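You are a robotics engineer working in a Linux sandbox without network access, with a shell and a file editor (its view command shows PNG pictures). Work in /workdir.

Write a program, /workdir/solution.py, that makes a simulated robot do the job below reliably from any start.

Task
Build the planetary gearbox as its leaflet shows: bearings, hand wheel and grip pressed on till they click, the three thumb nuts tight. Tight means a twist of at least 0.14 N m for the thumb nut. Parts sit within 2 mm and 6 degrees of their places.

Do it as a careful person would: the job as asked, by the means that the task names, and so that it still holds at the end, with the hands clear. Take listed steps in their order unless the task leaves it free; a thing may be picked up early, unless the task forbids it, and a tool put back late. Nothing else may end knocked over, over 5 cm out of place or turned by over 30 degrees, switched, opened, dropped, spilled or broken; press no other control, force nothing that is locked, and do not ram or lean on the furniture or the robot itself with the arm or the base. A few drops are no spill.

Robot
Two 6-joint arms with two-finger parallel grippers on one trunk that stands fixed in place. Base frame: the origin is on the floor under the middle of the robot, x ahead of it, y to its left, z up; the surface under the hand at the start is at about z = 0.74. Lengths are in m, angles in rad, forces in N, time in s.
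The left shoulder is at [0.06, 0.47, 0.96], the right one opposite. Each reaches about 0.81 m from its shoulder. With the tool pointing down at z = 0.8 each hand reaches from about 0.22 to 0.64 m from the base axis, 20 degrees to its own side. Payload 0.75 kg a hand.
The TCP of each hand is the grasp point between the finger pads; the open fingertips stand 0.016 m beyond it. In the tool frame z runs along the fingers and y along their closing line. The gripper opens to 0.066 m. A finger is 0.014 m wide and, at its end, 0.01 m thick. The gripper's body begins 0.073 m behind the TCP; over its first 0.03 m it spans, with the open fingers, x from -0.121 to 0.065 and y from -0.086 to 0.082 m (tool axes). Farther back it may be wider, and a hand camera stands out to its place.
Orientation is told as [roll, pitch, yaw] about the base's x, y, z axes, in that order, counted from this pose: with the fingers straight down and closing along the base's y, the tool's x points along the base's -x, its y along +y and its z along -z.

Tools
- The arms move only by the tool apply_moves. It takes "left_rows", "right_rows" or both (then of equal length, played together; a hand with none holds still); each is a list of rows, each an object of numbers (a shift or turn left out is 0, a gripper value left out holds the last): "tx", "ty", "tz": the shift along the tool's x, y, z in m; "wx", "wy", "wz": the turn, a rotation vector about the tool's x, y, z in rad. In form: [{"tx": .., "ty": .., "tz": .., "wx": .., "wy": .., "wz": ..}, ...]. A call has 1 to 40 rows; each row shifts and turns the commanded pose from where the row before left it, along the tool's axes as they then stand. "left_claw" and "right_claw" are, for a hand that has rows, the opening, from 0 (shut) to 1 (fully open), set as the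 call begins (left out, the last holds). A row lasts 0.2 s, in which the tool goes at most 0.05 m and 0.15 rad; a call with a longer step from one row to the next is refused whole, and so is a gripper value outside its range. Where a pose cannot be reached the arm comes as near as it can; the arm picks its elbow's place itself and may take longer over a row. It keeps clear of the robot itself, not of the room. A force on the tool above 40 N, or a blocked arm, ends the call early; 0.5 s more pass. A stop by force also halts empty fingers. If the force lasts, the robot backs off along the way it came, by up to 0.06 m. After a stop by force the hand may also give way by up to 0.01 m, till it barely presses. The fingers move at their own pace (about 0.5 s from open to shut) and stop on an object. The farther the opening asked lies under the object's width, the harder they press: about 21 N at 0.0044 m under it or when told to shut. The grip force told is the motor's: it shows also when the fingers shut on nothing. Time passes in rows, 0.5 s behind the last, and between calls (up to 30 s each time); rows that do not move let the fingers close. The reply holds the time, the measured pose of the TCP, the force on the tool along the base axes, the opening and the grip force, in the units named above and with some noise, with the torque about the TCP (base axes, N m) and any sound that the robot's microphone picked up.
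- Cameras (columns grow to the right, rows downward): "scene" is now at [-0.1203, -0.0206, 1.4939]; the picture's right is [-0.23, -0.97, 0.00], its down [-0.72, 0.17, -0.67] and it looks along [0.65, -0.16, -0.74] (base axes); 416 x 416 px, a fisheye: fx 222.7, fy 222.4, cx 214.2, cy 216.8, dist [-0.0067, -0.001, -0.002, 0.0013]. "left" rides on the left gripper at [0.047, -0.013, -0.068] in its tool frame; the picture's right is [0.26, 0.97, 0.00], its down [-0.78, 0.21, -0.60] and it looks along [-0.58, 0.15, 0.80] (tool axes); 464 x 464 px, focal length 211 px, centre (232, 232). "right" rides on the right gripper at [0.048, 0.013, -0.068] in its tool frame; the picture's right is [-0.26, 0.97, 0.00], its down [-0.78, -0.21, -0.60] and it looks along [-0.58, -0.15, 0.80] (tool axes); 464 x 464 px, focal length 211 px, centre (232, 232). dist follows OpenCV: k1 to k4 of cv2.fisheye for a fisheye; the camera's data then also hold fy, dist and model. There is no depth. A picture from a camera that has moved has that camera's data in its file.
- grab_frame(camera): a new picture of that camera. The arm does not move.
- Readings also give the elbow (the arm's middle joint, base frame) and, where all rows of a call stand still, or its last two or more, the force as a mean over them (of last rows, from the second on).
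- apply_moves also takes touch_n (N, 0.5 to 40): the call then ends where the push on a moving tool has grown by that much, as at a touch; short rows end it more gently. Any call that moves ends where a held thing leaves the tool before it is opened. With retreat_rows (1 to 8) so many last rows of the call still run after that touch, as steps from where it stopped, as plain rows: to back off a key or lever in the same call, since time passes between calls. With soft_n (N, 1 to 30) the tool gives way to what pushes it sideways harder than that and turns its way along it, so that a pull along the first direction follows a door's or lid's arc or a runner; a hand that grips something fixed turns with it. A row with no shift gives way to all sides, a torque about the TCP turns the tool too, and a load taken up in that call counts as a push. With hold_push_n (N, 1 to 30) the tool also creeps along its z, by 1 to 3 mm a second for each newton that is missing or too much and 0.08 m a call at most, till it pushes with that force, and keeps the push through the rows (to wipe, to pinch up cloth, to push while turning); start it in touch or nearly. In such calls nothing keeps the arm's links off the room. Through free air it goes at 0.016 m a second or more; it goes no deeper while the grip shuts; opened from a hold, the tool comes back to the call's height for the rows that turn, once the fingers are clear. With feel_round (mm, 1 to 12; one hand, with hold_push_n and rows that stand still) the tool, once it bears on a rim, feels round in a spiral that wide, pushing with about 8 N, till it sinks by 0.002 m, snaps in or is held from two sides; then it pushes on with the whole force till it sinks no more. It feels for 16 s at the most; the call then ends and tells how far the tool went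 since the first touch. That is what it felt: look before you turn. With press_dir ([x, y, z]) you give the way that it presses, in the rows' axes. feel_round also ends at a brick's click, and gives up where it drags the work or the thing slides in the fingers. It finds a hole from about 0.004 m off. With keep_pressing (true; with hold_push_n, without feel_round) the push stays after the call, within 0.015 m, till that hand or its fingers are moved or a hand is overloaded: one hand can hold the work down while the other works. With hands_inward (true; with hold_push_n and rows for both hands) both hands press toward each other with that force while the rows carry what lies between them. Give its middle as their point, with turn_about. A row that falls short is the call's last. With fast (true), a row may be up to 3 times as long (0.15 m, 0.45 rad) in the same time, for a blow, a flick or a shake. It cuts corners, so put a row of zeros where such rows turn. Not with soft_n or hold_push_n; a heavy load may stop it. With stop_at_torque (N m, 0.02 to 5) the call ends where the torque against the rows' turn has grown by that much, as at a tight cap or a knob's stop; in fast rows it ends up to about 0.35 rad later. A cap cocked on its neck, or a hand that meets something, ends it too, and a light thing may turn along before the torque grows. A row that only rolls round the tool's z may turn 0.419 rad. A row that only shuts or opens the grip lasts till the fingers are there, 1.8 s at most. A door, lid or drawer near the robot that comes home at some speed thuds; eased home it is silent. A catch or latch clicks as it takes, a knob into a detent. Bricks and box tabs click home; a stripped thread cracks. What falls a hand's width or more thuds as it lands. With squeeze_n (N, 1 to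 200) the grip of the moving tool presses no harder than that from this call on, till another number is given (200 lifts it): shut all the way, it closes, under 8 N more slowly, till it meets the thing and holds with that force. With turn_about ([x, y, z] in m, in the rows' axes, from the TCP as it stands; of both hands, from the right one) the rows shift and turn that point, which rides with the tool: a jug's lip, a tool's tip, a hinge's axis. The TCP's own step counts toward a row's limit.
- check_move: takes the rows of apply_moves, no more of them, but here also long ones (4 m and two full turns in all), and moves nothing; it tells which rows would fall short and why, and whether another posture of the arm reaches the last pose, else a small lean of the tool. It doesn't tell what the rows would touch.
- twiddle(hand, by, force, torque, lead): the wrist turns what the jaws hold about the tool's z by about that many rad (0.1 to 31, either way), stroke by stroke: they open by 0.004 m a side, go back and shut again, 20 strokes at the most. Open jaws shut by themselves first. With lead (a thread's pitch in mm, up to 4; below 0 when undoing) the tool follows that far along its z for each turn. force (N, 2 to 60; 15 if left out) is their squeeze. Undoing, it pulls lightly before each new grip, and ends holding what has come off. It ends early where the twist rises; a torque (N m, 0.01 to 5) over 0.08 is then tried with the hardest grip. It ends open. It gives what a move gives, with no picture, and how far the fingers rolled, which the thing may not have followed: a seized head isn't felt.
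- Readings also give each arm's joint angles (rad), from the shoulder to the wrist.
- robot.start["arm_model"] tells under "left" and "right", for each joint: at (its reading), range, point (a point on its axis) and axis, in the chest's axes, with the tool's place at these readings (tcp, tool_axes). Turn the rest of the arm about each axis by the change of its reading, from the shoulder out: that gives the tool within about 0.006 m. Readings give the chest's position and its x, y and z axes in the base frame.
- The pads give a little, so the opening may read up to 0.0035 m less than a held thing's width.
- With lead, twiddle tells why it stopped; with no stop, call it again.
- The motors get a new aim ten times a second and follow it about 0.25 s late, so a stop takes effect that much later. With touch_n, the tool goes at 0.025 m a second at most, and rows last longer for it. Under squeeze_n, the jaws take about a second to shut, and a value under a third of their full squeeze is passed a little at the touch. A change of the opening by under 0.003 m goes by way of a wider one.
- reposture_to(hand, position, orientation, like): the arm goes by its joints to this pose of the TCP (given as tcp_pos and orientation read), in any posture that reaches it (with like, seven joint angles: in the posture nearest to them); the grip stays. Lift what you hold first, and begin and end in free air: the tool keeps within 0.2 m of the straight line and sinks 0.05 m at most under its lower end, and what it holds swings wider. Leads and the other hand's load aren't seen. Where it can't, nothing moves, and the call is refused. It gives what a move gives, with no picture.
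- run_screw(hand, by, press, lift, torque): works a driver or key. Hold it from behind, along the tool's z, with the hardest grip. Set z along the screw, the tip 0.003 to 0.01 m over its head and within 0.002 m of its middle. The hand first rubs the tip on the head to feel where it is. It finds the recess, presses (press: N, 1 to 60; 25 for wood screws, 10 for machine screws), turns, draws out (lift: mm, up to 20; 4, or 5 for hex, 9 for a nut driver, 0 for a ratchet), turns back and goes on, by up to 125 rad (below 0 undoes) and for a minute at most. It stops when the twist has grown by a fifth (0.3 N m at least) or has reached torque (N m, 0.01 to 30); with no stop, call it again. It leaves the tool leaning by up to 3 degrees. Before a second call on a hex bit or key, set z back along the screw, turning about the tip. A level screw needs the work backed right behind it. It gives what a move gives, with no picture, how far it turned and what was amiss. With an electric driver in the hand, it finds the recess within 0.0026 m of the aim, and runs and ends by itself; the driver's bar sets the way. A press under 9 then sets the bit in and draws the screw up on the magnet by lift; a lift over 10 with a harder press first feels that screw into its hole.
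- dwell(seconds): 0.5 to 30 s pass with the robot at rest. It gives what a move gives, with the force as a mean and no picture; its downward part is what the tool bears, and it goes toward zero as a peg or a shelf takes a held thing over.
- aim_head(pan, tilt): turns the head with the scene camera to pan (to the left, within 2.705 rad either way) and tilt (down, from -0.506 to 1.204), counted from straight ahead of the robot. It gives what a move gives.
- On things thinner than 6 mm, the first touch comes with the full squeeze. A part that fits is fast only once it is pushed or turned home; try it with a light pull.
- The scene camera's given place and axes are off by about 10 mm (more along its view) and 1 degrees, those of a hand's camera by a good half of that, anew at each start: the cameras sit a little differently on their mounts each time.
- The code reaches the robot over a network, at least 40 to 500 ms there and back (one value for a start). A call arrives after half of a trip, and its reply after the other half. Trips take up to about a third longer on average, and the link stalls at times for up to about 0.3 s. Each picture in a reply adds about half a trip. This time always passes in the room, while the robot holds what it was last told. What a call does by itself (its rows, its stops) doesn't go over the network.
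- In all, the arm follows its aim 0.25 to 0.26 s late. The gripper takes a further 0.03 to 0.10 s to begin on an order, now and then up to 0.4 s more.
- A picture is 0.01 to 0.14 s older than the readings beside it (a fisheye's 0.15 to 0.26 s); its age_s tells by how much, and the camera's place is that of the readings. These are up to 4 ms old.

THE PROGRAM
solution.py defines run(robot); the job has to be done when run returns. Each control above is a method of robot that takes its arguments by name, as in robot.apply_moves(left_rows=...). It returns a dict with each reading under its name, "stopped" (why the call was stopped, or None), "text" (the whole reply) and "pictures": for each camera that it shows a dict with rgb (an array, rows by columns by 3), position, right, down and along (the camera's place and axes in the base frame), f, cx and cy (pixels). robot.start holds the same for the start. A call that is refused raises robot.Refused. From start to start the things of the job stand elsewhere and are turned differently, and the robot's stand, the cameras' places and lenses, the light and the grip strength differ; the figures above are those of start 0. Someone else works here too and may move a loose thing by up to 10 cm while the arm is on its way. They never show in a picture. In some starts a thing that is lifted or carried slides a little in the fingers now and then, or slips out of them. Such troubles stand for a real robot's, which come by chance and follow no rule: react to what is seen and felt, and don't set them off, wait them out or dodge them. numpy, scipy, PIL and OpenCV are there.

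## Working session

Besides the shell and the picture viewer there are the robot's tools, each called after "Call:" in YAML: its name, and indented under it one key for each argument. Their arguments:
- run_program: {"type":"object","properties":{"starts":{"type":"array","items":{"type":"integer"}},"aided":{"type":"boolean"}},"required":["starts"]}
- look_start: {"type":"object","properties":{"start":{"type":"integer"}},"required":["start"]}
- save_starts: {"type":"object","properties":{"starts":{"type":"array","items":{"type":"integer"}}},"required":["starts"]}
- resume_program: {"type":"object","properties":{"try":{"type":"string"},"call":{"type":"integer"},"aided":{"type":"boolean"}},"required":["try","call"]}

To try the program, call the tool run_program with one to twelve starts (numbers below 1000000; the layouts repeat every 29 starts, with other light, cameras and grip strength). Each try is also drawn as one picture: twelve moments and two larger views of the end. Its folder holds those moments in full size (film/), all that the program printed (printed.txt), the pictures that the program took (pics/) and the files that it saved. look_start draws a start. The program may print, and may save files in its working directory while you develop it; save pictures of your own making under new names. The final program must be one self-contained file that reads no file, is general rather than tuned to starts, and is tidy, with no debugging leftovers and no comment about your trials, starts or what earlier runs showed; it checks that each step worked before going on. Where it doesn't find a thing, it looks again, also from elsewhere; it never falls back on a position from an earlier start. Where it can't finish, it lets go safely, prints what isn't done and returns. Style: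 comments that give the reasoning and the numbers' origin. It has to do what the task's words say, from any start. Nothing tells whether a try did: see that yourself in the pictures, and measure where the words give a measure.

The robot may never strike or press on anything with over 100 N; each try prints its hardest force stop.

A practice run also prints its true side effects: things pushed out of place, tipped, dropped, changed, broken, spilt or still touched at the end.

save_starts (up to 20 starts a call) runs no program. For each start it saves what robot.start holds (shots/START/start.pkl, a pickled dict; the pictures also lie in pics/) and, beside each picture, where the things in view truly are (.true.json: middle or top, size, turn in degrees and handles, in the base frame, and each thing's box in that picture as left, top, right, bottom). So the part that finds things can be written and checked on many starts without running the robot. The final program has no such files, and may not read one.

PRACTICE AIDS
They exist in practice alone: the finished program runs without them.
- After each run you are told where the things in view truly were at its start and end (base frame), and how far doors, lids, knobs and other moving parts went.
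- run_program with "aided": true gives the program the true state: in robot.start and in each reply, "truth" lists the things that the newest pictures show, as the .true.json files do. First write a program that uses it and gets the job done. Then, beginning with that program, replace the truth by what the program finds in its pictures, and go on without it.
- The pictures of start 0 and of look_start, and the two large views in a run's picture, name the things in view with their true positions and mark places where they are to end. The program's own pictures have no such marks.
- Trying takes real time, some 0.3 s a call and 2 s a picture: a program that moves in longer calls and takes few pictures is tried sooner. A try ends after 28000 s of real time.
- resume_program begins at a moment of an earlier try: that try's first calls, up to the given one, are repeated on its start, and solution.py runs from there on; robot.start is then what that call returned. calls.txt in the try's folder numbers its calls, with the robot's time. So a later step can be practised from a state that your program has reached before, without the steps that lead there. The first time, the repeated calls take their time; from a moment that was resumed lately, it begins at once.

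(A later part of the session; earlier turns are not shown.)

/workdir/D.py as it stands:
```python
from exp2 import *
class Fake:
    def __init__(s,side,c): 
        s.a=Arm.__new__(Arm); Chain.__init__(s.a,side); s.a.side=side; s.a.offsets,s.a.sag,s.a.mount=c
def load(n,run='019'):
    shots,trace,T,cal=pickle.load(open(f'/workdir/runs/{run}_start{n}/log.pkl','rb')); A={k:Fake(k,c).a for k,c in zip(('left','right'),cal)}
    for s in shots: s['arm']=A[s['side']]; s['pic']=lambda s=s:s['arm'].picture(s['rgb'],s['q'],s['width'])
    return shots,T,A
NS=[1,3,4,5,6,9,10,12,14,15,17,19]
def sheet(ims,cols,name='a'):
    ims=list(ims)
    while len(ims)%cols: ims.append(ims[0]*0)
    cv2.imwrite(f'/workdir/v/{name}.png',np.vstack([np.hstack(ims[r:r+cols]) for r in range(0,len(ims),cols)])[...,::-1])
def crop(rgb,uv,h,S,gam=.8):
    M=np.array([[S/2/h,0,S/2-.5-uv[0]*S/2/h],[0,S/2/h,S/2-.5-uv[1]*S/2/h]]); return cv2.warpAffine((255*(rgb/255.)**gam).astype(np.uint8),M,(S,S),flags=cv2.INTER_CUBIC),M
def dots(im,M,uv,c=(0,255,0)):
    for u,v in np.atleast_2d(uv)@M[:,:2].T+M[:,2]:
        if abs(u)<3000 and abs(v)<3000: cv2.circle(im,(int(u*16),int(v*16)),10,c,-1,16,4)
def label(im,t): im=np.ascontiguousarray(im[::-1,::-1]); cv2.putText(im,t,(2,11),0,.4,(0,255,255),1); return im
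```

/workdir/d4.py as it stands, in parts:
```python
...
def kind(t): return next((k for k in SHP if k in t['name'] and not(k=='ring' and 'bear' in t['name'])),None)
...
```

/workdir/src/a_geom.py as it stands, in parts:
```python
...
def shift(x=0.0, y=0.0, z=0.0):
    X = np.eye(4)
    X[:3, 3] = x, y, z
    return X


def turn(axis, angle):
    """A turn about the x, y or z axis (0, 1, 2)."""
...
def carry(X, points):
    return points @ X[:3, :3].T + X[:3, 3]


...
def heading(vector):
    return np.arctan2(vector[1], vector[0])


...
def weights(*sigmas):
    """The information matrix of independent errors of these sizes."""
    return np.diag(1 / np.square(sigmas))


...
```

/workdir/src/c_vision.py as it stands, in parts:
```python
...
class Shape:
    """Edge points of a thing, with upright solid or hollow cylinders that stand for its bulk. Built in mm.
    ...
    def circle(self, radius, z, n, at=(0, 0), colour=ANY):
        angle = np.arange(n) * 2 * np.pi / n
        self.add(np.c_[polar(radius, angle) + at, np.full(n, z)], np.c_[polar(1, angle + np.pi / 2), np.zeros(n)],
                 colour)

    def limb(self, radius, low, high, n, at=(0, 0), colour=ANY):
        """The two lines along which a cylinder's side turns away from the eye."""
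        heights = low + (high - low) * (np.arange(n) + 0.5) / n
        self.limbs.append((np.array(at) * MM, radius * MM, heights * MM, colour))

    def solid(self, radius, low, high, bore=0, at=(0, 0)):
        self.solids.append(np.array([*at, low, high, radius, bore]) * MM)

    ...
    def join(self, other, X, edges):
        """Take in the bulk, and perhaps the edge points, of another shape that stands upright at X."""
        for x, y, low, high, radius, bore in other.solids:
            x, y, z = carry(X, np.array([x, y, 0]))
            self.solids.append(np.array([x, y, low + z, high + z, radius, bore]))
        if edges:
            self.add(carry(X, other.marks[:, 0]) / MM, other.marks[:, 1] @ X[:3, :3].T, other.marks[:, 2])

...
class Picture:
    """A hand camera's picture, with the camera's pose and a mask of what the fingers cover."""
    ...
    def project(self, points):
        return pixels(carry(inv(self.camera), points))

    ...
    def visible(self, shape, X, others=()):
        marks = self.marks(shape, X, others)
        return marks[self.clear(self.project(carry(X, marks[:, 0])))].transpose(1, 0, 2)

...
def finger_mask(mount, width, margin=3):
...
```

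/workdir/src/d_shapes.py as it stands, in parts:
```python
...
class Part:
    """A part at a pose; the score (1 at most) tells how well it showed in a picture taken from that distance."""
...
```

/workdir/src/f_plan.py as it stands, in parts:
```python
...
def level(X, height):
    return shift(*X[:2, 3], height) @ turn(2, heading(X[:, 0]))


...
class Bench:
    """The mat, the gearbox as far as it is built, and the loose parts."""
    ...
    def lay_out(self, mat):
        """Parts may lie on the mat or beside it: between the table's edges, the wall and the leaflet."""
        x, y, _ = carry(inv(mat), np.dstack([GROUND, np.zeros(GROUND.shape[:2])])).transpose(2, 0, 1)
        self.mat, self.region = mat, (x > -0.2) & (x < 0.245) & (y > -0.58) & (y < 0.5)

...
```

```bash
cd /workdir && cat ovl.py | head -50; cat src/c_vision.py
```

```text
"""ovl.py RUN_startN [tag|call ...]: draw logged fits on the run's pictures"""
from D import *
d=sys.argv[1]; fits,trace=pickle.load(open(f'runs/{d}/fits.pkl','rb')); SH={k.name:k for k in KINDS}; ims=[]; S=int(os.environ.get('S',230))
for (n,side),tag,cam,name,X,share in fits:
    if not(any(a==tag or a==str(n) and tag!='base' or a=='b%d'%n and tag=='base' or a==tag+':'+name.split()[-1] for a in sys.argv[2:])): continue
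    f=[f for k in(n+1,n) for f in glob.glob(f'runs/{d}/pics/%03d_{side}.png'%k)][0]; rgb=cv2.imread(f)[...,::-1]; p=Picture(rgb,cam,np.zeros((SIZE,SIZE),np.uint8))
    shape=BASE if name=='base' else SHAFT_END if name=='square' else SH[name].shape; uv=p.project(carry(X,p.visible(shape,X)[0]))
    c=(uv.max(0)+uv.min(0))/2; h=min(232,max(20,np.ptp(uv,axis=0).max()*float(os.environ.get('Z',.8)))); im,M=crop(rgb,c,h,S); im2=im.copy(); dots(im2,M,uv)
    ims+=[label(im,'%d %s'%(n,tag)),label(im2,'%.2f'%share)][int(os.environ.get('ONE',0)):]
sheet(ims[:48],min(8,len(ims)))


# ---------------------------------------------------------------- pictures and the fit of a shape to their edges

FOCAL, CENTRE, SIZE = 210.9, 231.5, 464  # hand cameras; the centre counted from the first pixel's middle


def pixels(points):
    """Where points given in a hand camera's frame appear."""
    return points[..., :2] / np.maximum(points[..., 2:], 0.004) * FOCAL + CENTRE


def sample(image, uv):
    uv = np.asarray(uv, np.float32)
    flat = uv.reshape(1, -1, 2) if uv.ndim < 3 else uv
    values = cv2.remap(image, flat[..., 0], flat[..., 1], cv2.INTER_LINEAR)
    return values.reshape(uv.shape[:-1] + image.shape[2:])


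ANY = np.zeros(3)


class Shape:
    """Edge points of a thing, with upright solid or hollow cylinders that stand for its bulk. Built in mm.

    An edge may name a mix of red, green and blue that rises across it, outward for a circle."""

    def __init__(self):
        self.marks = np.zeros((0, 3, 3))  # for each edge point: its place, its tangent and its colour
        self.limbs, self.solids = [], []

    def add(self, points, tangents, colour):
        self.marks = np.vstack([self.marks, np.stack(np.broadcast_arrays(points * MM, tangents, colour), 1)])

    def outline(self, corners, n, colour=ANY):
        for a, b in zip(np.array(corners), np.array(corners)[1:]):
            self.add(a + np.outer((np.arange(n) + 0.5) / n, b - a), (b - a) / np.linalg.norm(b - a), colour)

    def circle(self, radius, z, n, at=(0, 0), colour=ANY):
        angle = np.arange(n) * 2 * np.pi / n
        self.add(np.c_[polar(radius, angle) + at, np.full(n, z)], np.c_[polar(1, angle + np.pi / 2), np.zeros(n)],
                 colour)

    def limb(self, radius, low, high, n, at=(0, 0), colour=ANY):
        """The two lines along which a cylinder's side turns away from the eye."""
        heights = low + (high - low) * (np.arange(n) + 0.5) / n
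        self.limbs.append((np.array(at) * MM, radius * MM, heights * MM, colour))

    def solid(self, radius, low, high, bore=0, at=(0, 0)):
        self.solids.append(np.array([*at, low, high, radius, bore]) * MM)

    def tube(self, radius, bore, high, n, at=(0, 0), low=0):
        for z in (low, high):
            self.circle(radius, z, n, at)
            if bore:
                self.circle(bore, z, max(12, int(n * bore / radius)), at)
        self.limb(radius, low + 0.5, high - 0.5, int(high - low) // 2, at)
        self.solid(radius, low, high, bore, at)

    def join(self, other, X, edges):
        """Take in the bulk, and perhaps the edge points, of another shape that stands upright at X."""
        for x, y, low, high, radius, bore in other.solids:
            x, y, z = carry(X, np.array([x, y, 0]))
            self.solids.append(np.array([x, y, low + z, high + z, radius, bore]))
        if edges:
            self.add(carry(X, other.marks[:, 0]) / MM, other.marks[:, 1] @ X[:3, :3].T, other.marks[:, 2])

    def distance(self, points):
        """How far points are from the bulk; below zero inside."""
        x, y, low, high, radius, bore = np.array(self.solids).T
        out, z = np.hypot(points[..., :1] - x, points[..., 1:2] - y), points[..., 2:]
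        return np.maximum(np.maximum(out - radius, np.where(bore > 0, bore - out, -1)),
                          np.maximum(z - high, low - z)).min(-1)

    def edges(self, eye):
        marks = [self.marks]
        for at, radius, heights, colour in self.limbs:
            spread = np.arccos(min(1.0, radius / np.linalg.norm(eye[:2] - at)))
            for side in (-1, 1):
                foot = np.r_[at + polar(radius, heading(eye[:2] - at) + side * spread), 0]
                marks.append(np.stack(np.broadcast_arrays(foot + np.outer(heights, UP), -side * UP, colour), 1))
        return np.vstack(marks)

    def hides(self, points, eye):
        """Which points' rays to the eye pass through a solid (shrunk by 0.1 mm, to spare its own edges)."""
        if not self.solids:
            return np.zeros(len(points), bool)
        x, y, low, high, radius, bore = np.array(self.solids).T
        ray = (eye - points)[:, :, None] + 1e-9
        ends = (low + 0.1 * MM - points[:, 2:]) / ray[:, 2], (high - 0.1 * MM - points[:, 2:]) / ray[:, 2]
        enter, leave = np.clip(np.minimum(*ends), 0, 1), np.clip(np.maximum(*ends), 0, 1)
        x, y = points[:, :1] - x, points[:, 1:2] - y
        closest = np.clip(-(x * ray[:, 0] + y * ray[:, 1]) / (ray[:, 0] ** 2 + ray[:, 1] ** 2), enter, leave)
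        first, least, last = (np.hypot(x + t * ray[:, 0], y + t * ray[:, 1]) for t in (enter, closest, leave))
        return ((leave > enter) & (least < radius - 0.05 * MM) & (np.maximum(first, last) > bore + 0.05 * MM)).any(1)


def lattice(reach, step, axes):
    """Shifts on a regular grid along these axes (rows)."""
    steps = np.arange(-round(reach / step), round(reach / step) + 1) * step
    return np.stack(np.meshgrid(*[steps] * len(axes)), -1).reshape(-1, len(axes)) @ axes


class Fit:
    """A fitted pose and the information that the picture gave about it. share: how many of the edge points agree
    with the picture. support: the strength of those that do, less a little for each of the others."""

    def __init__(self, pose, information, share, support):
        self.pose, self.information, self.share, self.support = pose, information, share, support


class Picture:
    """A hand camera's picture, with the camera's pose and a mask of what the fingers cover."""

    def __init__(self, rgb, camera, covered):
        self.rgb, self.camera, self.covered = rgb, camera, covered
        self.smooth = cv2.GaussianBlur(rgb.astype(np.float32), (0, 0), 0.6)
        self.slope = [cv2.Scharr(self.smooth, -1, *order) / 32 for order in ((1, 0), (0, 1))]

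    def project(self, points):
        return pixels(carry(inv(self.camera), points))

    def clear(self, uv):
        index = np.clip(np.round(uv).astype(int), 0, SIZE - 1)
        return (np.abs(uv - CENTRE) < CENTRE - 4).all(-1) & (self.covered[index[..., 1], index[..., 0]] == 0)

    def trace(self, X, points, tangents):
        """The pixels of a shape's edge points and the edges' normals there."""
        uv = self.project(carry(X, points))
        along = self.project(carry(X, points + 0.1 * MM * tangents)) - uv
        along /= np.linalg.norm(along, axis=1, keepdims=True) + 1e-12
        return uv, np.c_[-along[:, 1], along[:, 0]]

    def marks(self, shape, X, others):
        """The marks of a shape at X that neither it nor the others (shape, pose) hide. Where several crowd into
        two pixels, as on a circle seen edge on, one stands for them all."""
        eye = self.camera[:3, 3]
        marks = shape.edges(carry(inv(X), eye))
        for other, Y in ((shape, X), *others):
            marks = marks[~other.hides(carry(inv(Y) @ X, marks[:, 0]), carry(inv(Y), eye))]
        cells = np.round(self.project(carry(X, marks[:, 0])) / 2) @ [1, SIZE]
        return marks[np.unique(cells, return_index=True)[1]]

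    def visible(self, shape, X, others=()):
        marks = self.marks(shape, X, others)
        return marks[self.clear(self.project(carry(X, marks[:, 0])))].transpose(1, 0, 2)

    def contrast(self, uv, normals, colours):
        """How much the picture changes per pixel across edges at these places."""
        change = sample(self.slope[0], uv) * normals[..., :1] + sample(self.slope[1], uv) * normals[..., 1:]
        return np.where(colours.any(-1), (change * colours).sum(-1), np.sqrt(np.square(change).mean(-1)))

    def search(self, shape, poses, shifts, keep, others=()):
        """Try every pose at every shift, and return the few that have the most contrast under their edges."""
        scores = []
        for X in poses:
            points, tangents, colours = self.marks(shape, X, others).transpose(1, 0, 2)
            if not len(points):
                scores.append(np.zeros(len(shifts)))
                continue
            uv = self.project(carry(X, points) + shifts[:, None])
            size, clear = self.contrast(uv, self.trace(X, points, tangents)[1], colours), self.clear(uv)
            scores.append((clear * (size / (np.abs(size) + 6) - 0.3)).sum(1))  # 0.3: what chance gives
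        scores, found = np.array(scores), []
        for _ in range(keep):
            pose, best = np.unravel_index(scores.argmax(), scores.shape)
            scores[pose, np.linalg.norm(shifts - shifts[best], axis=1) < 3 * MM] = -np.inf
            found.append(shift(*shifts[best]) @ poses[pose])
        return found

    def seek(self, uv, normals, colours, reach):
        """The offset to the likeliest edge along each normal, and its weight (0 where there is none)."""
        steps = np.arange(-reach - 1, reach + 1.1, 0.5)
        path = uv[:, None] + steps[:, None] * normals[:, None]
        size = self.contrast(path, normals[:, None], colours[:, None])
        inner = size[:, 2:-2]
        peak = (inner >= size[:, 1:-3]) & (inner > size[:, 3:-1]) & (inner > 2.5)  # 2.5: above the grain
        score = peak * inner / (np.abs(inner) + 12) * np.exp(-0.5 * (steps[2:-2] / (0.55 * reach)) ** 2)
        best, row = score.argmax(1) + 2, np.arange(len(uv))
        before, top, after = size[row, best - 2], size[row, best], size[row, best + 2]
        fine = np.clip(0.5 * (before - after) / np.minimum(before - 2 * top + after, -1e-6), -0.6, 0.6)
        return steps[best] + fine, np.where(score.max(1) > 0, top / (np.abs(top) + 12), 0)

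    def fit(self, shape, X, trust, reaches=(6, 4, 3, 2, 2), others=(), guess=None):
        """Draw the shape from X onto the picture's edges; trust is the information behind guess (X if None)."""
        guess = X if guess is None else guess
        for reach in reaches:
            points, tangents, colours = self.visible(shape, X, others)
            if len(points) < 8:
                return Fit(X, np.zeros((6, 6)), 0.0, -np.inf)
            uv, normals = self.trace(X, points, tangents)
            offset, strength = self.seek(uv, normals, colours, reach)
            found = uv + offset[:, None] * normals
            for _ in range(3):
                uv, normals = self.trace(X, points, tangents)
                miss = ((found - uv) * normals).sum(1)
                J = self.sensitivity(X, points, normals)
                weight = strength / (1 + (miss / (0.28 * reach)) ** 2) / 0.4 ** 2  # an edge is good to 0.4 px
                information = J.T @ (J * weight[:, None])
                X = nudge(X, np.linalg.solve(information + trust, J.T @ (weight * miss) + trust @ gap(guess, X)))
        agree = (np.abs(miss) < 0.8) & (strength > 0)
        return Fit(X, information, agree.mean(), np.where(agree, strength, -0.25).sum())

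    def sensitivity(self, X, points, normals):
        """How far each edge point's pixel moves along its normal for each part of a nudge of X."""
        world = carry(X, points)
        local = carry(inv(self.camera), world)
        push = np.c_[normals, -(normals * local[:, :2]).sum(1) / local[:, 2]] * FOCAL / local[:, 2:]
        push = push @ self.camera[:3, :3].T
        return np.c_[np.cross(world - X[:3, 3], push), push]


# ---------------------------------------------------------------- the fingers as their camera sees them
# Measured in pictures at several openings: the tip is an edge from x = -0.7 to 9.3 mm at z = 16 mm, and the
# two outlines that show run back from its ends with these slopes.

TIP_NEAR, TIP_FAR = np.array([9.3, 0.5, 16]), np.array([-0.7, 0, 16])
RUN_NEAR, RUN_FAR = np.array([0.1674, 0.519, -1]), np.array([-0.3612, 0.0984, -1])
BRIGHT = np.ones(3) / 3


def finger_shape(width):
    shape = Shape()
    for side in (-1, 1):
        mirror, half = np.array([1, side, 1]), np.array([0, width / MM / 2, 0])
        for a, b, n in ((TIP_NEAR + 0.2 * (TIP_FAR - TIP_NEAR), TIP_NEAR + 0.8 * (TIP_FAR - TIP_NEAR), 4),
                        (TIP_FAR + 2 * RUN_FAR, TIP_FAR + 46 * RUN_FAR, 24),
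                        (TIP_NEAR + 19 * RUN_NEAR, TIP_NEAR + 2 * RUN_NEAR, 14)):
            shape.outline([(end + half) * mirror for end in (a, b)[::side]], n, BRIGHT)
    return shape


def finger_mask(mount, width, margin=3):
    blade = [TIP_NEAR, TIP_FAR, TIP_FAR + 70 * RUN_FAR, TIP_NEAR + 50 * RUN_NEAR, (17.6, 3, -34), (-26, 40, -54)]
    root = [(16, 3, -22), (16, 22, -16), (17, 45, -30), (19, 50, -54), (19, 4, -54), (-26, 50, -54), (-26, 7, -54)]
    mask = np.zeros((SIZE, SIZE), np.uint8)
    for side in (-1, 1):
        for corners in (blade, root):
            corners = (np.array(corners) * MM + [0, width / 2, 0]) * [1, side, 1]
            cv2.fillConvexPoly(mask, cv2.convexHull(np.round(pixels(carry(inv(mount), corners))).astype(np.int32)), 1)
    return cv2.dilate(mask, np.ones((2 * margin + 1,) * 2, np.uint8))


def sight_fingers(rgb, mount, width):
    """The tool's pose in a picture whose camera is put at the given mount, which may be 15 mm off.

    The fingers have windows with edges much like their outline. Only beside the outline is it bright, and
    several guesses are followed up, of which the one that agrees best wins."""
    picture, shape = Picture(rgb, mount, np.zeros((SIZE, SIZE), np.uint8)), finger_shape(width)
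    grey = np.sqrt(cv2.GaussianBlur(picture.smooth.mean(2), (0, 0), 1.5) + 1)
    shifts = np.mgrid[-15:15.1:1.5, -15:15.1:1.5, -15:15.1:1.5].reshape(3, -1).T * MM
    normals = picture.trace(np.eye(4), shape.marks[:, 0], shape.marks[:, 1])[1]
    uv = picture.project(shape.marks[:, 0] + shifts[:, None])
    score, fits = (sample(grey, uv + 4 * normals) - sample(grey, uv - 4 * normals)).sum(1), []
    for _ in range(16):
        best = shifts[score.argmax()]
        score[np.linalg.norm(shifts - best, axis=1) < 3.1 * MM] = -np.inf
        fits.append(picture.fit(shape, shift(*best), weights(0.012, 0.012, 0.012, 0.01, 0.01, 0.01), (8, 5, 3, 2),
                                guess=np.eye(4)))
    return max(fits, key=lambda fit: fit.share)
```

```bash
cd /workdir && cat > ovb.py <<'EOF'
"""ovb.py RUN_startN:call ... : base fit (red) and held fit (green), zoomed"""
from D import *
ims=[]; S=int(os.environ.get('S',500)); SH={k.name:k for k in KINDS}
for a in sys.argv[1:]:
    d,n=a.split(':'); n=int(n); d='021_start'+d if '_' not in d else d
    fits,trace=pickle.load(open(f'runs/{d}/fits.pkl','rb')); F=[f for f in fits if f[0][0]==n]; side=F[0][0][1]
    f=[f for k in(n+1,n) for f in glob.glob(f'runs/{d}/pics/%03d_{side}.png'%k)][0]; rgb=cv2.imread(f)[...,::-1]
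    C=pickle.load(open(f'runs/{d}/ctx.pkl','rb'))[n]; p=Picture(rgb,F[0][2],finger_mask(C['mount'],C['width'])); b=Bench()
    for nm,X in C['fitted']: b.add(Part(SH[nm],X))
    c=p.project(carry(C['base'],UP*.03)); im,M=crop(rgb,c,float(os.environ.get('H',110)),S); held=[(SH[f[3]].shape,f[4]) for f in F if f[1]=='held']
    raw=im.copy()
    for _,tag,cam,name,X,share in F:
        shape=b.gearbox if name=='base' else SH[name].shape; uv=p.project(carry(X,p.visible(shape,X,held if name=='base' else ())[0]))
        for u in uv@M[:,:2].T+M[:,2]: cv2.circle(im,tuple(np.round(u*8).astype(int)),8,(255,0,255) if name=='base' else (0,255,0),-1,cv2.LINE_AA,3)
    ims+=[raw]*int(os.environ.get('RAW',0))+[label(im,a+' '+' '.join('%.2f'%f[5] for f in F))]
sheet(ims,min(int(os.environ.get('C',3)),len(ims)))
EOF
cat D.py; python3 ovb.py 9:361 9:365 4:412 15:534 12:523 12:526
```

```text
from exp2 import *
class Fake:
    def __init__(s,side,c): 
        s.a=Arm.__new__(Arm); Chain.__init__(s.a,side); s.a.side=side; s.a.offsets,s.a.sag,s.a.mount=c
def load(n,run='019'):
    shots,trace,T,cal=pickle.load(open(f'/workdir/runs/{run}_start{n}/log.pkl','rb')); A={k:Fake(k,c).a for k,c in zip(('left','right'),cal)}
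    for s in shots: s['arm']=A[s['side']]; s['pic']=lambda s=s:s['arm'].picture(s['rgb'],s['q'],s['width'])
    return shots,T,A
NS=[1,3,4,5,6,9,10,12,14,15,17,19]
def sheet(ims,cols,name='a'):
    ims=list(ims)
    while len(ims)%cols: ims.append(ims[0]*0)
    cv2.imwrite(f'/workdir/v/{name}.png',np.vstack([np.hstack(ims[r:r+cols]) for r in range(0,len(ims),cols)])[...,::-1])
def crop(rgb,uv,h,S,gam=.8):
    M=np.array([[S/2/h,0,S/2-.5-uv[0]*S/2/h],[0,S/2/h,S/2-.5-uv[1]*S/2/h]]); return cv2.warpAffine((255*(rgb/255.)**gam).astype(np.uint8),M,(S,S),flags=cv2.INTER_CUBIC),M
def dots(im,M,uv,c=(0,255,0)):
    for u,v in np.atleast_2d(uv)@M[:,:2].T+M[:,2]:
        if abs(u)<3000 and abs(v)<3000: cv2.circle(im,(int(u*16),int(v*16)),10,c,-1,16,4)
def label(im,t): im=np.ascontiguousarray(im[::-1,::-1]); cv2.putText(im,t,(2,11),0,.4,(0,255,255),1); return imTraceback (most recent call last):
  File "/workdir/ovb.py", line 7, in <module>
    f=[f for k in(n+1,n) for f in glob.glob(f'runs/{d}/pics/%03d_{side}.png'%k)][0]; rgb=cv2.imread(f)[...,::-1]
      ~~~~~~~~~~~~~~~~~~~~~~~~~~~~~~~~~~~~~~~~~~~~~~~~~~~~~~~~~~~~~~~~~~~~~~~~~~^^^
IndexError: list index out of range
```

```bash
cd /workdir && ls runs/021_start9/pics | wc -l; ls runs/021_start9/pics | head -8;  ls runs/021_start9/pics | tail -6; ls runs/021_start9; grep -c grab runs/021_start9/calls.txt; df -h . | tail -1; du -sh runs
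```

```text
300
000_left.json
000_left.png
000_right.json
000_right.png
000_scene.json
000_scene.png
009_left.json
009_left.png
609_right.json
609_right.png
613_right.json
613_right.png
617_right.json
617_right.png
calls.txt
ctx.pkl
film
film.png
fits.pkl
out.txt
pics
printed.txt
solution.py
147
/dev/vda        252G  2.4G   79G   3% /
951M	runs
```

```bash
cd /workdir && grep grab runs/021_start9/calls.txt | sed -n '1,3p;88,96p;145,147p' | cut -c1-100; ls runs/021_start9/pics/*.png | sed -n '4,6p;91,99p' | xargs -n1 basename | tr '\n' ' '; python3 -c "
import pickle
print(sorted(pickle.load(open('runs/021_start9/ctx.pkl','rb')))[60:80])"
```

```text
8 9.2 s grab_frame
10 11.4 s grab_frame
12 13.8 s grab_frame
313 460.3 s grab_frame
320 468.6 s grab_frame
324 472.9 s grab_frame
337 493.1 s grab_frame
341 498.5 s grab_frame
345 503.6 s grab_frame
348 509.1 s grab_frame
352 513.5 s grab_frame
356 518.6 s grab_frame
559 822.2 s grab_frame
563 826.8 s grab_frame
567 833.2 s grab_frame
009_left.png 011_left.png 014_left.png 352_right.png 359_right.png 364_right.png 377_right.png 382_right.png 386_right.png 389_right.png 393_right.png 397_right.png [306, 309, 311, 313, 320, 324, 337, 341, 345, 348, 352, 356, 361, 365, 368, 375, 379, 392, 399, 403]
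```

```bash
cd /workdir && cat >> D.py <<'EOF'

_P={}
def pic_file(d,n,trace):
    if d not in _P: _P[d]=dict(zip([i+1 for i,t in enumerate(trace) if t[0]=='grab_frame'],sorted((f for f in glob.glob(f'runs/{d}/pics/*.png') if '/000_' not in f),key=lambda f:int(f.split('/')[-1].split('_')[0]))))
    return _P[d][n]
def replay(d,n,cache={}):
    """the picture of call n, and a bench as it then was"""
    if d not in cache: cache[d]=pickle.load(open(f'runs/{d}/fits.pkl','rb')),pickle.load(open(f'runs/{d}/ctx.pkl','rb'))
    (fits,trace),ctx=cache[d]; C=ctx[n]; SH={k.name:k for k in KINDS}; b=Bench(); b.base=C['base']; b.lay_out(C['mat'])
    for nm,X in C['fitted']: b.add(Part(SH[nm],X))
    b.loose=[Part(SH[nm],X,s) for nm,X,s in C['loose']]
    p=Picture(cv2.imread(pic_file(d,n,trace))[...,::-1].copy(),C['camera'],finger_mask(C['mount'],C['width']))
    return p,b,C,[f for f in fits if f[0][0]==n],trace[n-1][2].get('truth')
EOF
sed -i "s|f=\[f for k in(n+1,n) for f in glob.glob(f'runs/{d}/pics/%03d_{side}.png'%k)\]\[0\]|f=pic_file(d,n,trace)|" ovl.py ovb.py; python3 ovb.py 9:361 9:365 4:412 15:534 12:523 12:526
```

```text
(no output)
```

View /workdir/v/a.png

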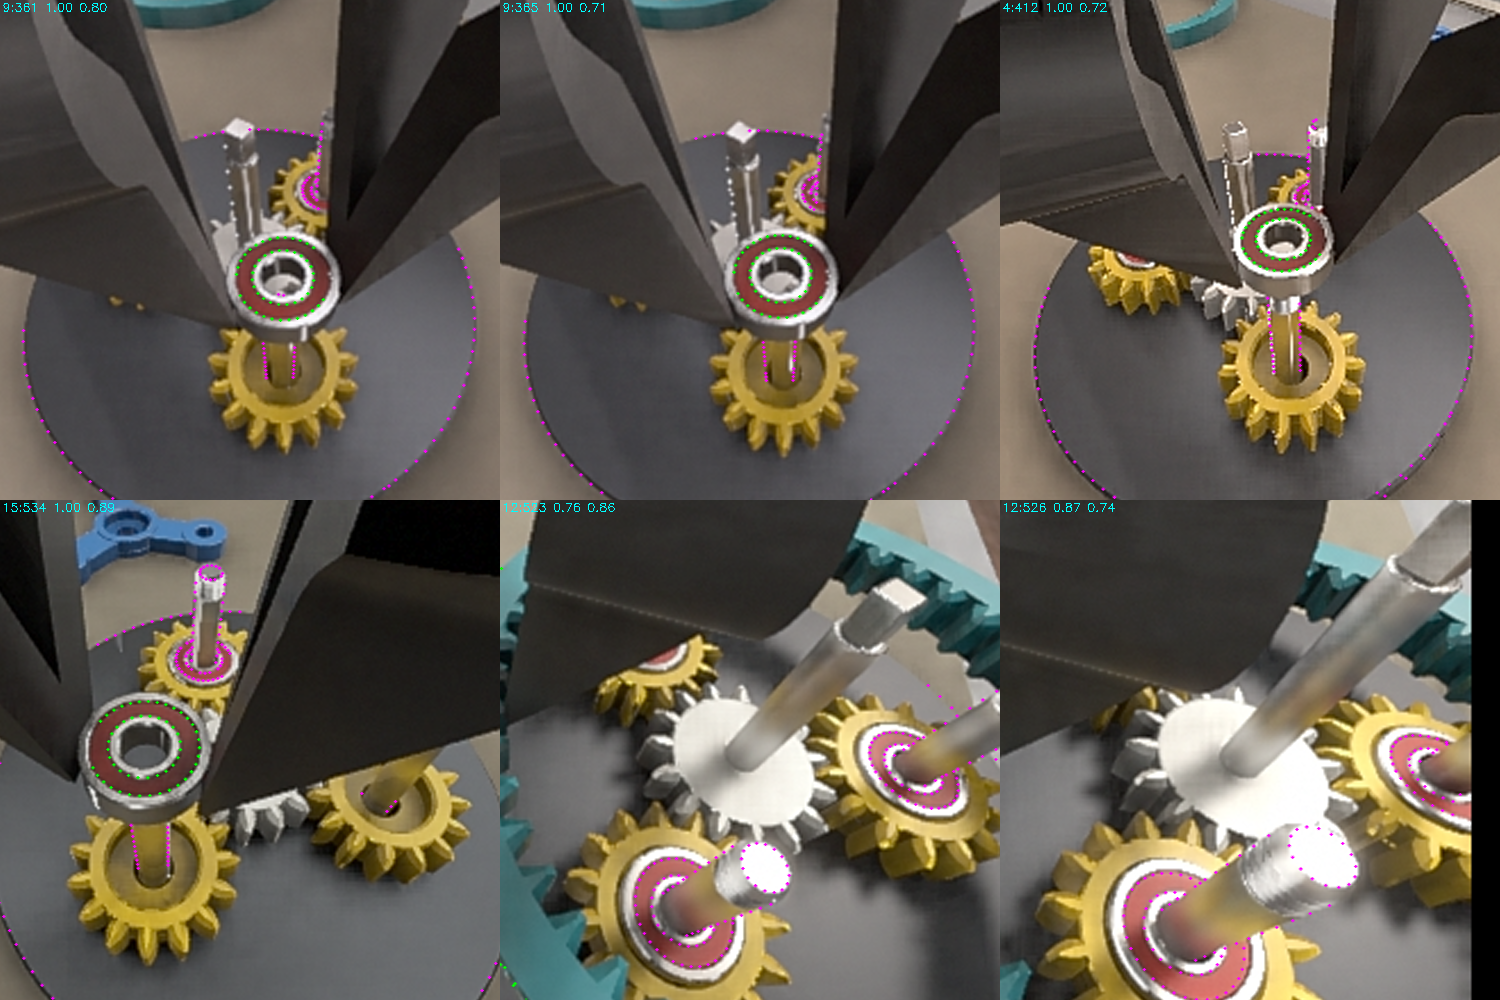

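```bash
cd /workdir && cat > t_yaw.py <<'EOF'
from D import *
for s in sys.argv[1:]:
    d='021_start'+s; fits,tr=pickle.load(open(f'runs/{d}/fits.pkl','rb')); ctx=pickle.load(open(f'runs/{d}/ctx.pkl','rb')); out=[]; y0=None
    for (n,side),tag,cam,name,X,share in fits:
        if tag!='base': continue
        C=ctx[n]; y=np.degrees(heading(X[:,0])); y0=y if y0 is None else y0
        h=C['held']; t=[t['yaw'] for t in tr[n-1][2].get('truth',[]) if t['name']=='gearbox base']
        out.append('%d%s%s:%.1f'%(n,side[0],(h[0].split()[-1][:2] if 'gear' not in h[0] else h[0][:2]) if h else '',y-y0))
    print(s,' '.join(out))
EOF
python3 t_yaw.py 4 9 12
```

```text
4 90lsu:0.0 93lsu:-0.0 95lsu:-0.5 102l:0.0 150lpl:0.2 155lpl:0.0 158lpl:0.2 161lpl:0.1 166lpl:0.8 170lpl:1.1 172lpl:1.3 175lpl:1.2 176lpl:1.2 182l:1.4 229lpl:0.2 232lpl:0.6 234lpl:1.3 237lpl:1.5 238lpl:2.2 244l:1.1 266rpl:1.4 269rpl:1.9 271rpl:1.5 273rpl:0.7 275rpl:0.8 282r:1.3 301rbe:0.7 304rbe:1.1 306rbe:1.2 313r:1.2 320l:1.1 333l:1.2 355rbe:1.1 359rbe:1.0 361rbe:1.0 368r:1.1 375l:1.1 386l:1.5 408rbe:1.1 412rbe:1.0 415rbe:0.7 422r:0.7 426r:0.8 430r:0.9 434r:0.5 447r:0.9 451r:0.7 455r:0.8 459r:1.1 472r:0.7 476r:0.5 480r:0.9 484r:1.0 496r:0.7 500r:0.7 504r:1.0 526lri:1.1 528lri:1.1 531lri:0.2 532lri:0.1 538l:0.9
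9 88lsu:0.0 91lsu:-0.5 93lsu:-0.4 100l:-0.1 119lpl:0.4 121lpl:0.1 123lpl:0.2 125lpl:0.2 128lpl:0.3 129lpl:0.4 135l:0.4 185lpl:-0.3 189lpl:0.2 191lpl:0.4 193lpl:-0.3 195lpl:0.2 202l:0.0 223rpl:0.3 227rpl:0.4 229rpl:0.7 232rpl:-0.1 233rpl:0.0 239r:0.7 258rbe:0.4 261rbe:0.1 263rbe:0.1 270r:0.5 274r:0.2 286r:0.5 304rbe:0.1 306rbe:0.6 309rbe:0.6 311rbe:0.4 313rbe:0.5 320r:0.2 324r:0.1 337r:0.3 356rbe:0.2 361rbe:-1.6 365rbe:-1.7 368rbe:-0.0 375r:0.2 379r:0.0 392r:0.2 413lri:0.1 415lri:0.4 418lri:0.5 421lri:0.6 424lri:0.3 426lri:0.6 428lri:0.5 430lri:0.7 437l:0.6 458rsp:0.3 462rsp:0.4 464rsp:0.4 471r:0.4 475r:0.3 479r:0.3 498rsp:0.3 500rsp:0.4 503rsp:0.3 505rsp:0.4 512r:0.4 516r:0.4 520r:0.5 540rsp:1.2 545rsp:0.8 550rsp:0.4 552rsp:0.4 559r:0.4 563r:0.2 567r:0.4
12 164lsu:0.0 169lsu:0.6 171lsu:0.5 173lsu:0.5 180l:0.0 202rpl:0.4 206rpl:0.8 208rpl:0.7 210rpl:0.5 213rpl:-0.1 214rpl:-0.1 220r:0.3 238rpl:-1.0 240rpl:-1.1 242rpl:-0.6 244rpl:0.2 246rpl:0.3 253r:-1.1 302lpl:-0.7 304lpl:0.2 306lpl:0.2 308lpl:0.1 310lpl:-0.1 312lpl:-0.1 319l:0.8 343rbe:0.1 346rbe:-0.6 348rbe:-0.9 350rbe:0.7 357r:0.3 361r:0.3 372r:0.2 391rbe:-0.1 394rbe:-0.2 396rbe:-0.1 403r:0.0 407r:-0.1 420r:0.5 424r:0.3 435r:0.3 439r:0.4 450r:0.2 471rbe:-0.1 473rbe:-0.3 475rbe:0.3 482r:-0.0 486r:0.3 498r:0.0 519lri:0.3 521lri:0.3 523lri:0.3 526lri:0.5 528lri:0.4 535l:-0.1 539l:0.2 550l:-0.0 554l:0.1 567l:0.1 571l:0.1 582l:0.0 589l:-0.0 593l:0.2 606l:0.1 610l:0.2 622l:0.1 626l:0.2 637l:0.0 644l:0.1 648l:0.3 661l:0.2 665l:0.3 676l:0.1 680l:0.2 692l:0.1 699l:0.1 703l:0.4 716l:0.2 720l:0.3 733l:0.2 737l:0.2 748l:0.2 755l:0.1 759l:0.3 772l:0.1 776l:0.3 788l:0.1 792l:0.3 803l:0.2 810l:0.2 814l:0.4 827l:0.3 831l:0.3 842l:0.2 846l:0.4 858l:0.1 865l:0.1 869l:0.3 882l:0.2 886l:0.2 899l:0.1 903l:0.3 914l:0.2 921l:0.0 925l:0.2 938l:0.2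 942l:0.2 946l:0.4 959l:0.2 963l:0.3 967l:0.3 978l:0.2 982l:0.2
```

```bash
cd /workdir && cat > t_yaw2.py <<'EOF'
from D import *
SH={k.name:k for k in KINDS}
def bs(lo,n):
    shape = Shape(); shape.circle(75, 12, 120); shape.circle(75, 2, 60); shape.solid(75, 0, 12)
    for post in POSTS:
        shape.limb(3.95, lo, 59, n, post); shape.circle(3, 61, 16, post); shape.solid(3.9, 12, 60, at=post)
    shape.circle(3.3, 19.6, 12); return shape
V=[(15,14,.03),(49,6,.03),(49,6,.004),(15,14,.004),(15,14,.002),(35,10,.003)]
for s in sys.argv[1:]:
    d='021_start'+s; fits,tr=pickle.load(open(f'runs/{d}/fits.pkl','rb')); Y=[]; prev=[None]*len(V)
    for (n,side),tag,cam,name,X,share in fits:
        if tag!='base' or n>560: continue
        p,b,C,F,T=replay(d,n); others=[(SH[f[3]].shape,f[4]) for f in F if f[1]=='held']; row=[]
        for i,(lo,k,sg) in enumerate(V):
            g=bs(lo,k)
            for q in b.fitted: g.join(q.kind.shape,q.pose,edges=q.kind in(BEARING,CARRIER))
            st=level(b.base,MAT)
            if prev[i] is not None: st=shift(*st[:3,3])@turn(2,prev[i])
            f=p.fit(g,st,weights(.002,.002,sg,3*MM,3*MM,.4*MM),(8,6,4,3,2,2),others); prev[i]=heading(f.pose[:,0]); row.append(np.degrees(prev[i]))
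        Y.append([bool(others)]+row)
    Y=np.array(Y); H=Y[:,0]>0; ref=np.array([np.median(Y[max(0,i-5):i+6,1:3]) for i in range(len(Y))]); E=(Y[:,1:]-ref[:,None])[H]
    print(s,'rms',E.std(0).round(2),'max',np.abs(E).max(0).round(1))
EOF
export OMP_NUM_THREADS=1; python3 t_yaw2.py 4 5 6 & python3 t_yaw2.py 9 12 15; wait
```

```text
4 rms [0.44 0.51 0.23 0.25 0.18 0.21] max [1.3 1.9 0.5 0.5 0.5 0.5]
5 rms [0.25 0.39 0.18 0.15 0.1  0.14] max [0.9 1.3 0.5 0.4 0.3 0.3]
6 rms [0.69 0.62 0.26 0.31 0.15 0.22] max [1.7 1.7 0.9 1.1 0.5 0.8]
9 rms [0.44 0.45 0.23 0.24 0.11 0.11] max [2.  1.4 1.  1.  0.3 0.3]
12 rms [0.41 0.47 0.17 0.23 0.15 0.14] max [1.1 1.4 0.5 0.6 0.3 0.3]
15 rms [0.74 0.78 0.29 0.37 0.17 0.26] max [2.6 1.9 0.6 0.8 0.4 0.5]
```

```bash
cd /workdir && cat src/g_find.py; cat t_spot.py
```

```text
# ---------------------------------------------------------------- finding the mat and the parts

TABLE_TINT = np.array([0.09, -0.06, 0.12])  # the grey table beside the tan mat, as tint() tells them


def find_mat(shots, base):
    """The rectangle that holds the most of the colour that lies round the base."""
    out = np.linalg.norm(GROUND - base[:2, 3], axis=2)
    votes, views = np.zeros(out.shape), np.full(out.shape, 0.1)
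    for group in shots:  # each camera has its own colour cast
        maps = (overhead(arm.picture(*shot), MAT) for arm, *shot in group)
        maps = [(logs[..., 0] - logs[..., 2], seen) for logs, seen in maps]
        tan = np.median(np.concatenate([warm[seen & (out > 0.085) & (out < 0.105)] for warm, seen in maps]))
        for warm, seen in maps:
            votes += seen * np.clip(1 + 2 * (warm - tan) / (TABLE_TINT[2] - TABLE_TINT[1]), -1, 1)
            views += seen
    found, offsets = [], np.dstack(np.mgrid[-70:71, -130:131]) * 2 * CELL
    for yaw in np.arange(-0.2, 0.2, 0.006):
        inside = (np.abs(offsets @ turn(2, yaw)[:2, :2]) < MAT_SIZE / 2).all(2)
        score = correlate((votes / views)[::2, ::2], inside / inside.sum())
        found.append((score.max(), yaw, GROUND[::2, ::2][np.unravel_index(score.argmax(), score.shape)]))
    _, yaw, middle = max(found, key=lambda rectangle: rectangle[0])
    return shift(*middle, MAT) @ turn(2, yaw)


class Survey:
    """A picture laid on the plane of the parts' middles and sorted by colour."""

    HEIGHT = MAT + 6 * MM

    def __init__(self, picture, bench):
        self.eye, self.bench = picture.camera[:3, 3], bench
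        logs, seen = overhead(picture, self.HEIGHT)
        below = self.onto(np.dstack([GROUND, np.full(seen.shape, self.HEIGHT)]), MAT)
        self.inside = bench.inside(np.dstack([below, np.zeros(seen.shape)]))
        self.seen = seen & bench.region & ~self.paint(bench.gearbox, bench.base, 4 * MM)
        ground = self.seen & (self.inside > -0.03)
        tints = tint(logs)
        plain = tints - (self.inside < 0)[..., None] * TABLE_TINT
        usual = np.median(plain[ground][::5], axis=0) if ground.any() else np.zeros(3)
        # The light falls unevenly, so brightness counts from the middle value within 45 mm.
        coarse = np.where(self.seen, plain[..., 0] - usual[0], 0)[::4, ::4]
        local = cv2.medianBlur(np.clip(128 + 100 * coarse, 78, 178).astype(np.uint8), 15) / 100 - 1.28
        light = plain[..., 0] - usual[0] - cv2.resize(local, seen.shape[::-1])
        _, red, blue = (tints - usual).transpose(2, 0, 1)
        on_mat = self.inside > 3 * MM
        grey = (np.abs(red + 0.06) < 0.12) & (np.abs(blue - 0.11) < 0.12) & (blue - red > 0.11 * on_mat)
        seal = ((red > 0.17) & (blue > -0.1)).astype(np.uint8)
        # Each limit lies about midway between the part's colour and the nearest other, as the pictures show them.
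        masks = {
            "gold": (blue < -0.3) | (blue < -0.1) & (light > 0.35),
            "red": (red > 0.45) & (blue > -0.15),
            "seal": cv2.dilate(cv2.morphologyEx(seal, cv2.MORPH_CLOSE, np.ones((9, 9))), np.ones((3, 3))) > 0,
            "teal": (red < -0.35) & (blue < -0.55 * red),
            "blue": (red < -0.12) & (blue > 0.28) & (blue > -0.55 * red),
            "black": (light < np.where(on_mat, np.where(grey, -0.2, -0.6), -0.35)) & (blue > -0.1) & (red < 0.25) & (red > -0.25),
            "white": grey & ((light > 0.2) | on_mat & (light > -0.15))}
        self.masks = {colour: mask & self.seen for colour, mask in masks.items()}

    def onto(self, points, height):
        """Where the rays to these points meet a level plane."""
        return self.eye[:2] + (points - self.eye)[..., :2] * (height - self.eye[2]) / (points - self.eye)[..., 2:]

    def paint(self, shape, X, margin=0.0, corner=(0, 0), size=GROUND.shape[:2]):
        """The cells that a shape at X covers, in a window of the plane."""
        def fill(circles, value):
            cells = (self.onto(carry(X, circles), self.HEIGHT) - GROUND[0, 0]) / CELL - corner
            cv2.fillConvexPoly(mask, cv2.convexHull(np.round(8 * cells[:, ::-1]).astype(np.int32)), value, shift=3)

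        mask, circle = np.zeros(size, np.uint8), np.c_[polar(1, YAWS[::2]), np.zeros(18)]
        for x, y, low, high, radius, bore in shape.solids:
            fill(np.vstack([circle * (radius + margin - CELL / 2) + [x, y, z] for z in (low, high)]), 1)
            if shape is RING.shape:  # only the ring's bore is wide enough to show the ground
                fill(circle * bore + [x, y, (low + high) / 2], 0)
        return mask > 0

    def match(self, kind, X, reach):
        """Slide a part's silhouette by up to that many cells: its colour should fill it and end at it. Returns the
        best agreement (1 at most), the pose there, and the share of the silhouette that the picture shows."""
        half = int((kind.radius + 0.8 * kind.height) / CELL) + 6
        middle = np.round((self.onto(X[:3, 3], self.HEIGHT) - GROUND[0, 0]) / CELL).astype(int)
        body = self.paint(kind.shape, X, corner=middle - half, size=(2 * half + 1,) * 2)
        out = cv2.distanceTransform((~body).view(np.uint8), cv2.DIST_L2, 3)
        band = (out > 1.5) & (out < 5.5)
        window = np.float32([[1, 0, half + reach - middle[1]], [0, 1, half + reach - middle[0]]])
        colour, seen = (cv2.warpAffine(mask.view(np.uint8), window, (2 * (half + reach) + 1,) * 2, flags=0)
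                        for mask in (self.masks[kind.colour], self.seen))
        kernel = body / (body.sum() + 1) - 1.5 * band / (band.sum() + 1)
        score = cv2.matchTemplate(np.where(seen, colour, 0.3).astype(np.float32), kernel.astype(np.float32), cv2.TM_CCORR)
        i, j = np.unravel_index(score.argmax(), score.shape)
        shown = (seen[i:i + len(body), j:j + len(body)] * body).sum() / (body.sum() + 1)
        return score[i, j], shift((i - reach) * CELL, (j - reach) * CELL) @ X, shown

    def patches(self, kind):
        """The middles of the few patches of a kind's colour that are most nearly of its size."""
        cells = int((kind.radius + 0.016) / (2 * CELL))
        out = np.hypot(*np.mgrid[-cells:cells + 1, -cells:cells + 1]) * 2 * CELL - kind.radius
        disc, band = out < 0, (out > 6 * MM) & (out < 15 * MM)
        mask = cv2.blur(self.masks[kind.colour].astype(np.float32), (3, 3))[::2, ::2]
        score = correlate(mask, disc / disc.sum() - 1.5 * band / band.sum())
        for _ in range(kind.count + 3):
            point = GROUND[::2, ::2][np.unravel_index(score.argmax(), score.shape)]
            if score.max() < (0.1 if kind.radius > 0.04 else 0.25):  # ring and carrier fill a third of their disc
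                break
            score[np.square(GROUND[::2, ::2] - point).sum(2) < (kind.radius + 8 * MM) ** 2] = 0
            yield point

    def parts(self, kinds):
        """The parts that the picture seems to show."""
        found = []
        for kind in kinds:
            for point in self.patches(kind):
                tries = [self.match(kind, X, 4 + int(kind.radius / 0.005))
                         for X in self.bench.attitudes(kind, point, coarse=True)]
                score, X, _ = max(tries, key=lambda guess: guess[0] - 0.05 * (tilt(guess[1]) > 1))
                score, X, _ = self.match(kind, self.bench.settle(kind, X), 3)
                found.append(Part(kind, X, score, np.linalg.norm(X[:3, 3] - self.eye)))
        return found


def note(picture, bench):
    """Bring the loose parts and the bare ground up to date with a picture; the nearer picture counts."""
    survey, fitted = Survey(picture, bench), [seat.kind for seat in bench.fitted]
    parts = survey.parts([kind for kind in KINDS if fitted.count(kind) < kind.count])
    for part in bench.loose:
        score, X, shown = survey.match(part.kind, part.pose, 8)
        distance = np.linalg.norm(X[:3, 3] - survey.eye)
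        if shown > 0.9 and (distance < part.distance + 0.02 or score < 0.1 and distance < 0.3):
            part = Part(part.kind, X, score, distance)
        parts.append(part)
    bench.loose = []
    for part in sorted(parts, key=lambda part: -part.score):
        taken = bench.loose + [mirage for mirage in bench.mirages if mirage.kind is part.kind and part.score < 0.8]
        wanted = part.score > 0.25 and sum(other.kind is part.kind for other in bench.loose) < part.kind.count + 3
        if wanted and not any(part.overlaps(other) or other.overlaps(part) for other in taken):
            bench.loose.append(part)
    near = survey.seen & (np.square(GROUND - survey.eye[:2]).sum(2) < 0.22 ** 2)
    clutter = cv2.morphologyEx(np.any(list(survey.masks.values()), 0).view(np.uint8), cv2.MORPH_OPEN, np.ones((2, 2)))
    for part in bench.loose:
        if part.score > 0.7:
            clutter[survey.paint(part.kind.shape, part.pose, 3 * MM)] = 0
    bench.clutter[near] = clutter[near]


def locate(picture, part, bench):
    """Fit a part that lies within 6 mm of where it was thought to be, however it rests."""
    kind, others = part.kind, bench.things(part.middle, 0.06, part)
    poses, fits = bench.attitudes(kind, part.middle), []
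    for low, high in ((-1, 0.01), (0.01, 1), (1, 3), (3, 4)):  # level, leaning, on its side, on its head
        group = [X for X in poses if low < tilt(X) <= high]
        for X in picture.search(kind.shape, group, lattice(6 * MM, 1 * MM, LEVEL), 3, others) if group else ():
            sway = 0.08 if high == 1 else 0.01
            trust = weights(sway, sway, 0.1, 3 * MM, 3 * MM, 2 * MM + kind.perch)
            fits.append(picture.fit(kind.shape, bench.settle(kind, X), trust, (4, 3, 2, 2), others))
    # Parts mostly stand level, so a picture has to speak clearly for anything else.
    return max(fits, key=lambda fit: fit.support * (1 - 0.1 * (tilt(fit.pose) > 0.09) - 0.1 * (tilt(fit.pose) > 2.6)))
from D import *
cal=pickle.load(open('cal019.pkl','rb'))
def setup(n):
    shots,T,A=load(n); B,c=cal[n]
    for a,x in zip(A.values(),c): a.offsets,a.sag,a.mount=x
    b=Bench(); b.base=B; f=f'/tmp/mat{n}.npy'
    if not os.path.exists(f): np.save(f,find_mat([[s['pic']() for s in shots if s['side']==k and s['tag'] in('survey','cal')][:7] for k in A],B))
    b.lay_out(np.load(f)); return shots,[t for t in T if t['name'] in TK],T,b
if __name__=='__main__':
  for n in map(int,sys.argv[1:]) if sys.argv[1:] else NS:
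    t0=time.time(); shots,P,T,b=setup(n); m=[t for t in T if t['name']=='gearbox kit board'][0]; t1=time.time()
    F=[q for s in shots if s['tag']=='survey' for q in Survey(s['pic'](),b).parts()]
    used=set(); out=[]
    for t in P:
        c=[q for q in F if q.kind is TK[t['name']] and np.linalg.norm(q.middle[:2]-t['centre'][:2])<.02]; used|=set(map(id,c)); q=max(c,key=lambda q:q.score,default=None)
        if q is None or q.score<.55: out.append('%s t%d %s'%(t['name'][-6:],t['tilt'],q and '%.2f'%q.score))
    fl=[q for q in sorted(F,key=lambda q:-q.score) if id(q) not in used and q.score>.4 and not any(o.score>q.score and np.linalg.norm((o.middle-q.middle)[:2])<max(o.kind.radius,q.kind.radius)+.003 and o.kind is not RING for o in F)]
    print(n,'t%.0f'%(time.time()-t1),'WEAK',out,'FALSE',len(fl),['%s %.2f %s'%(q.kind.name[-6:],q.score,carry(inv(b.mat),q.middle)[:2]) for q in fl[:5]])
```

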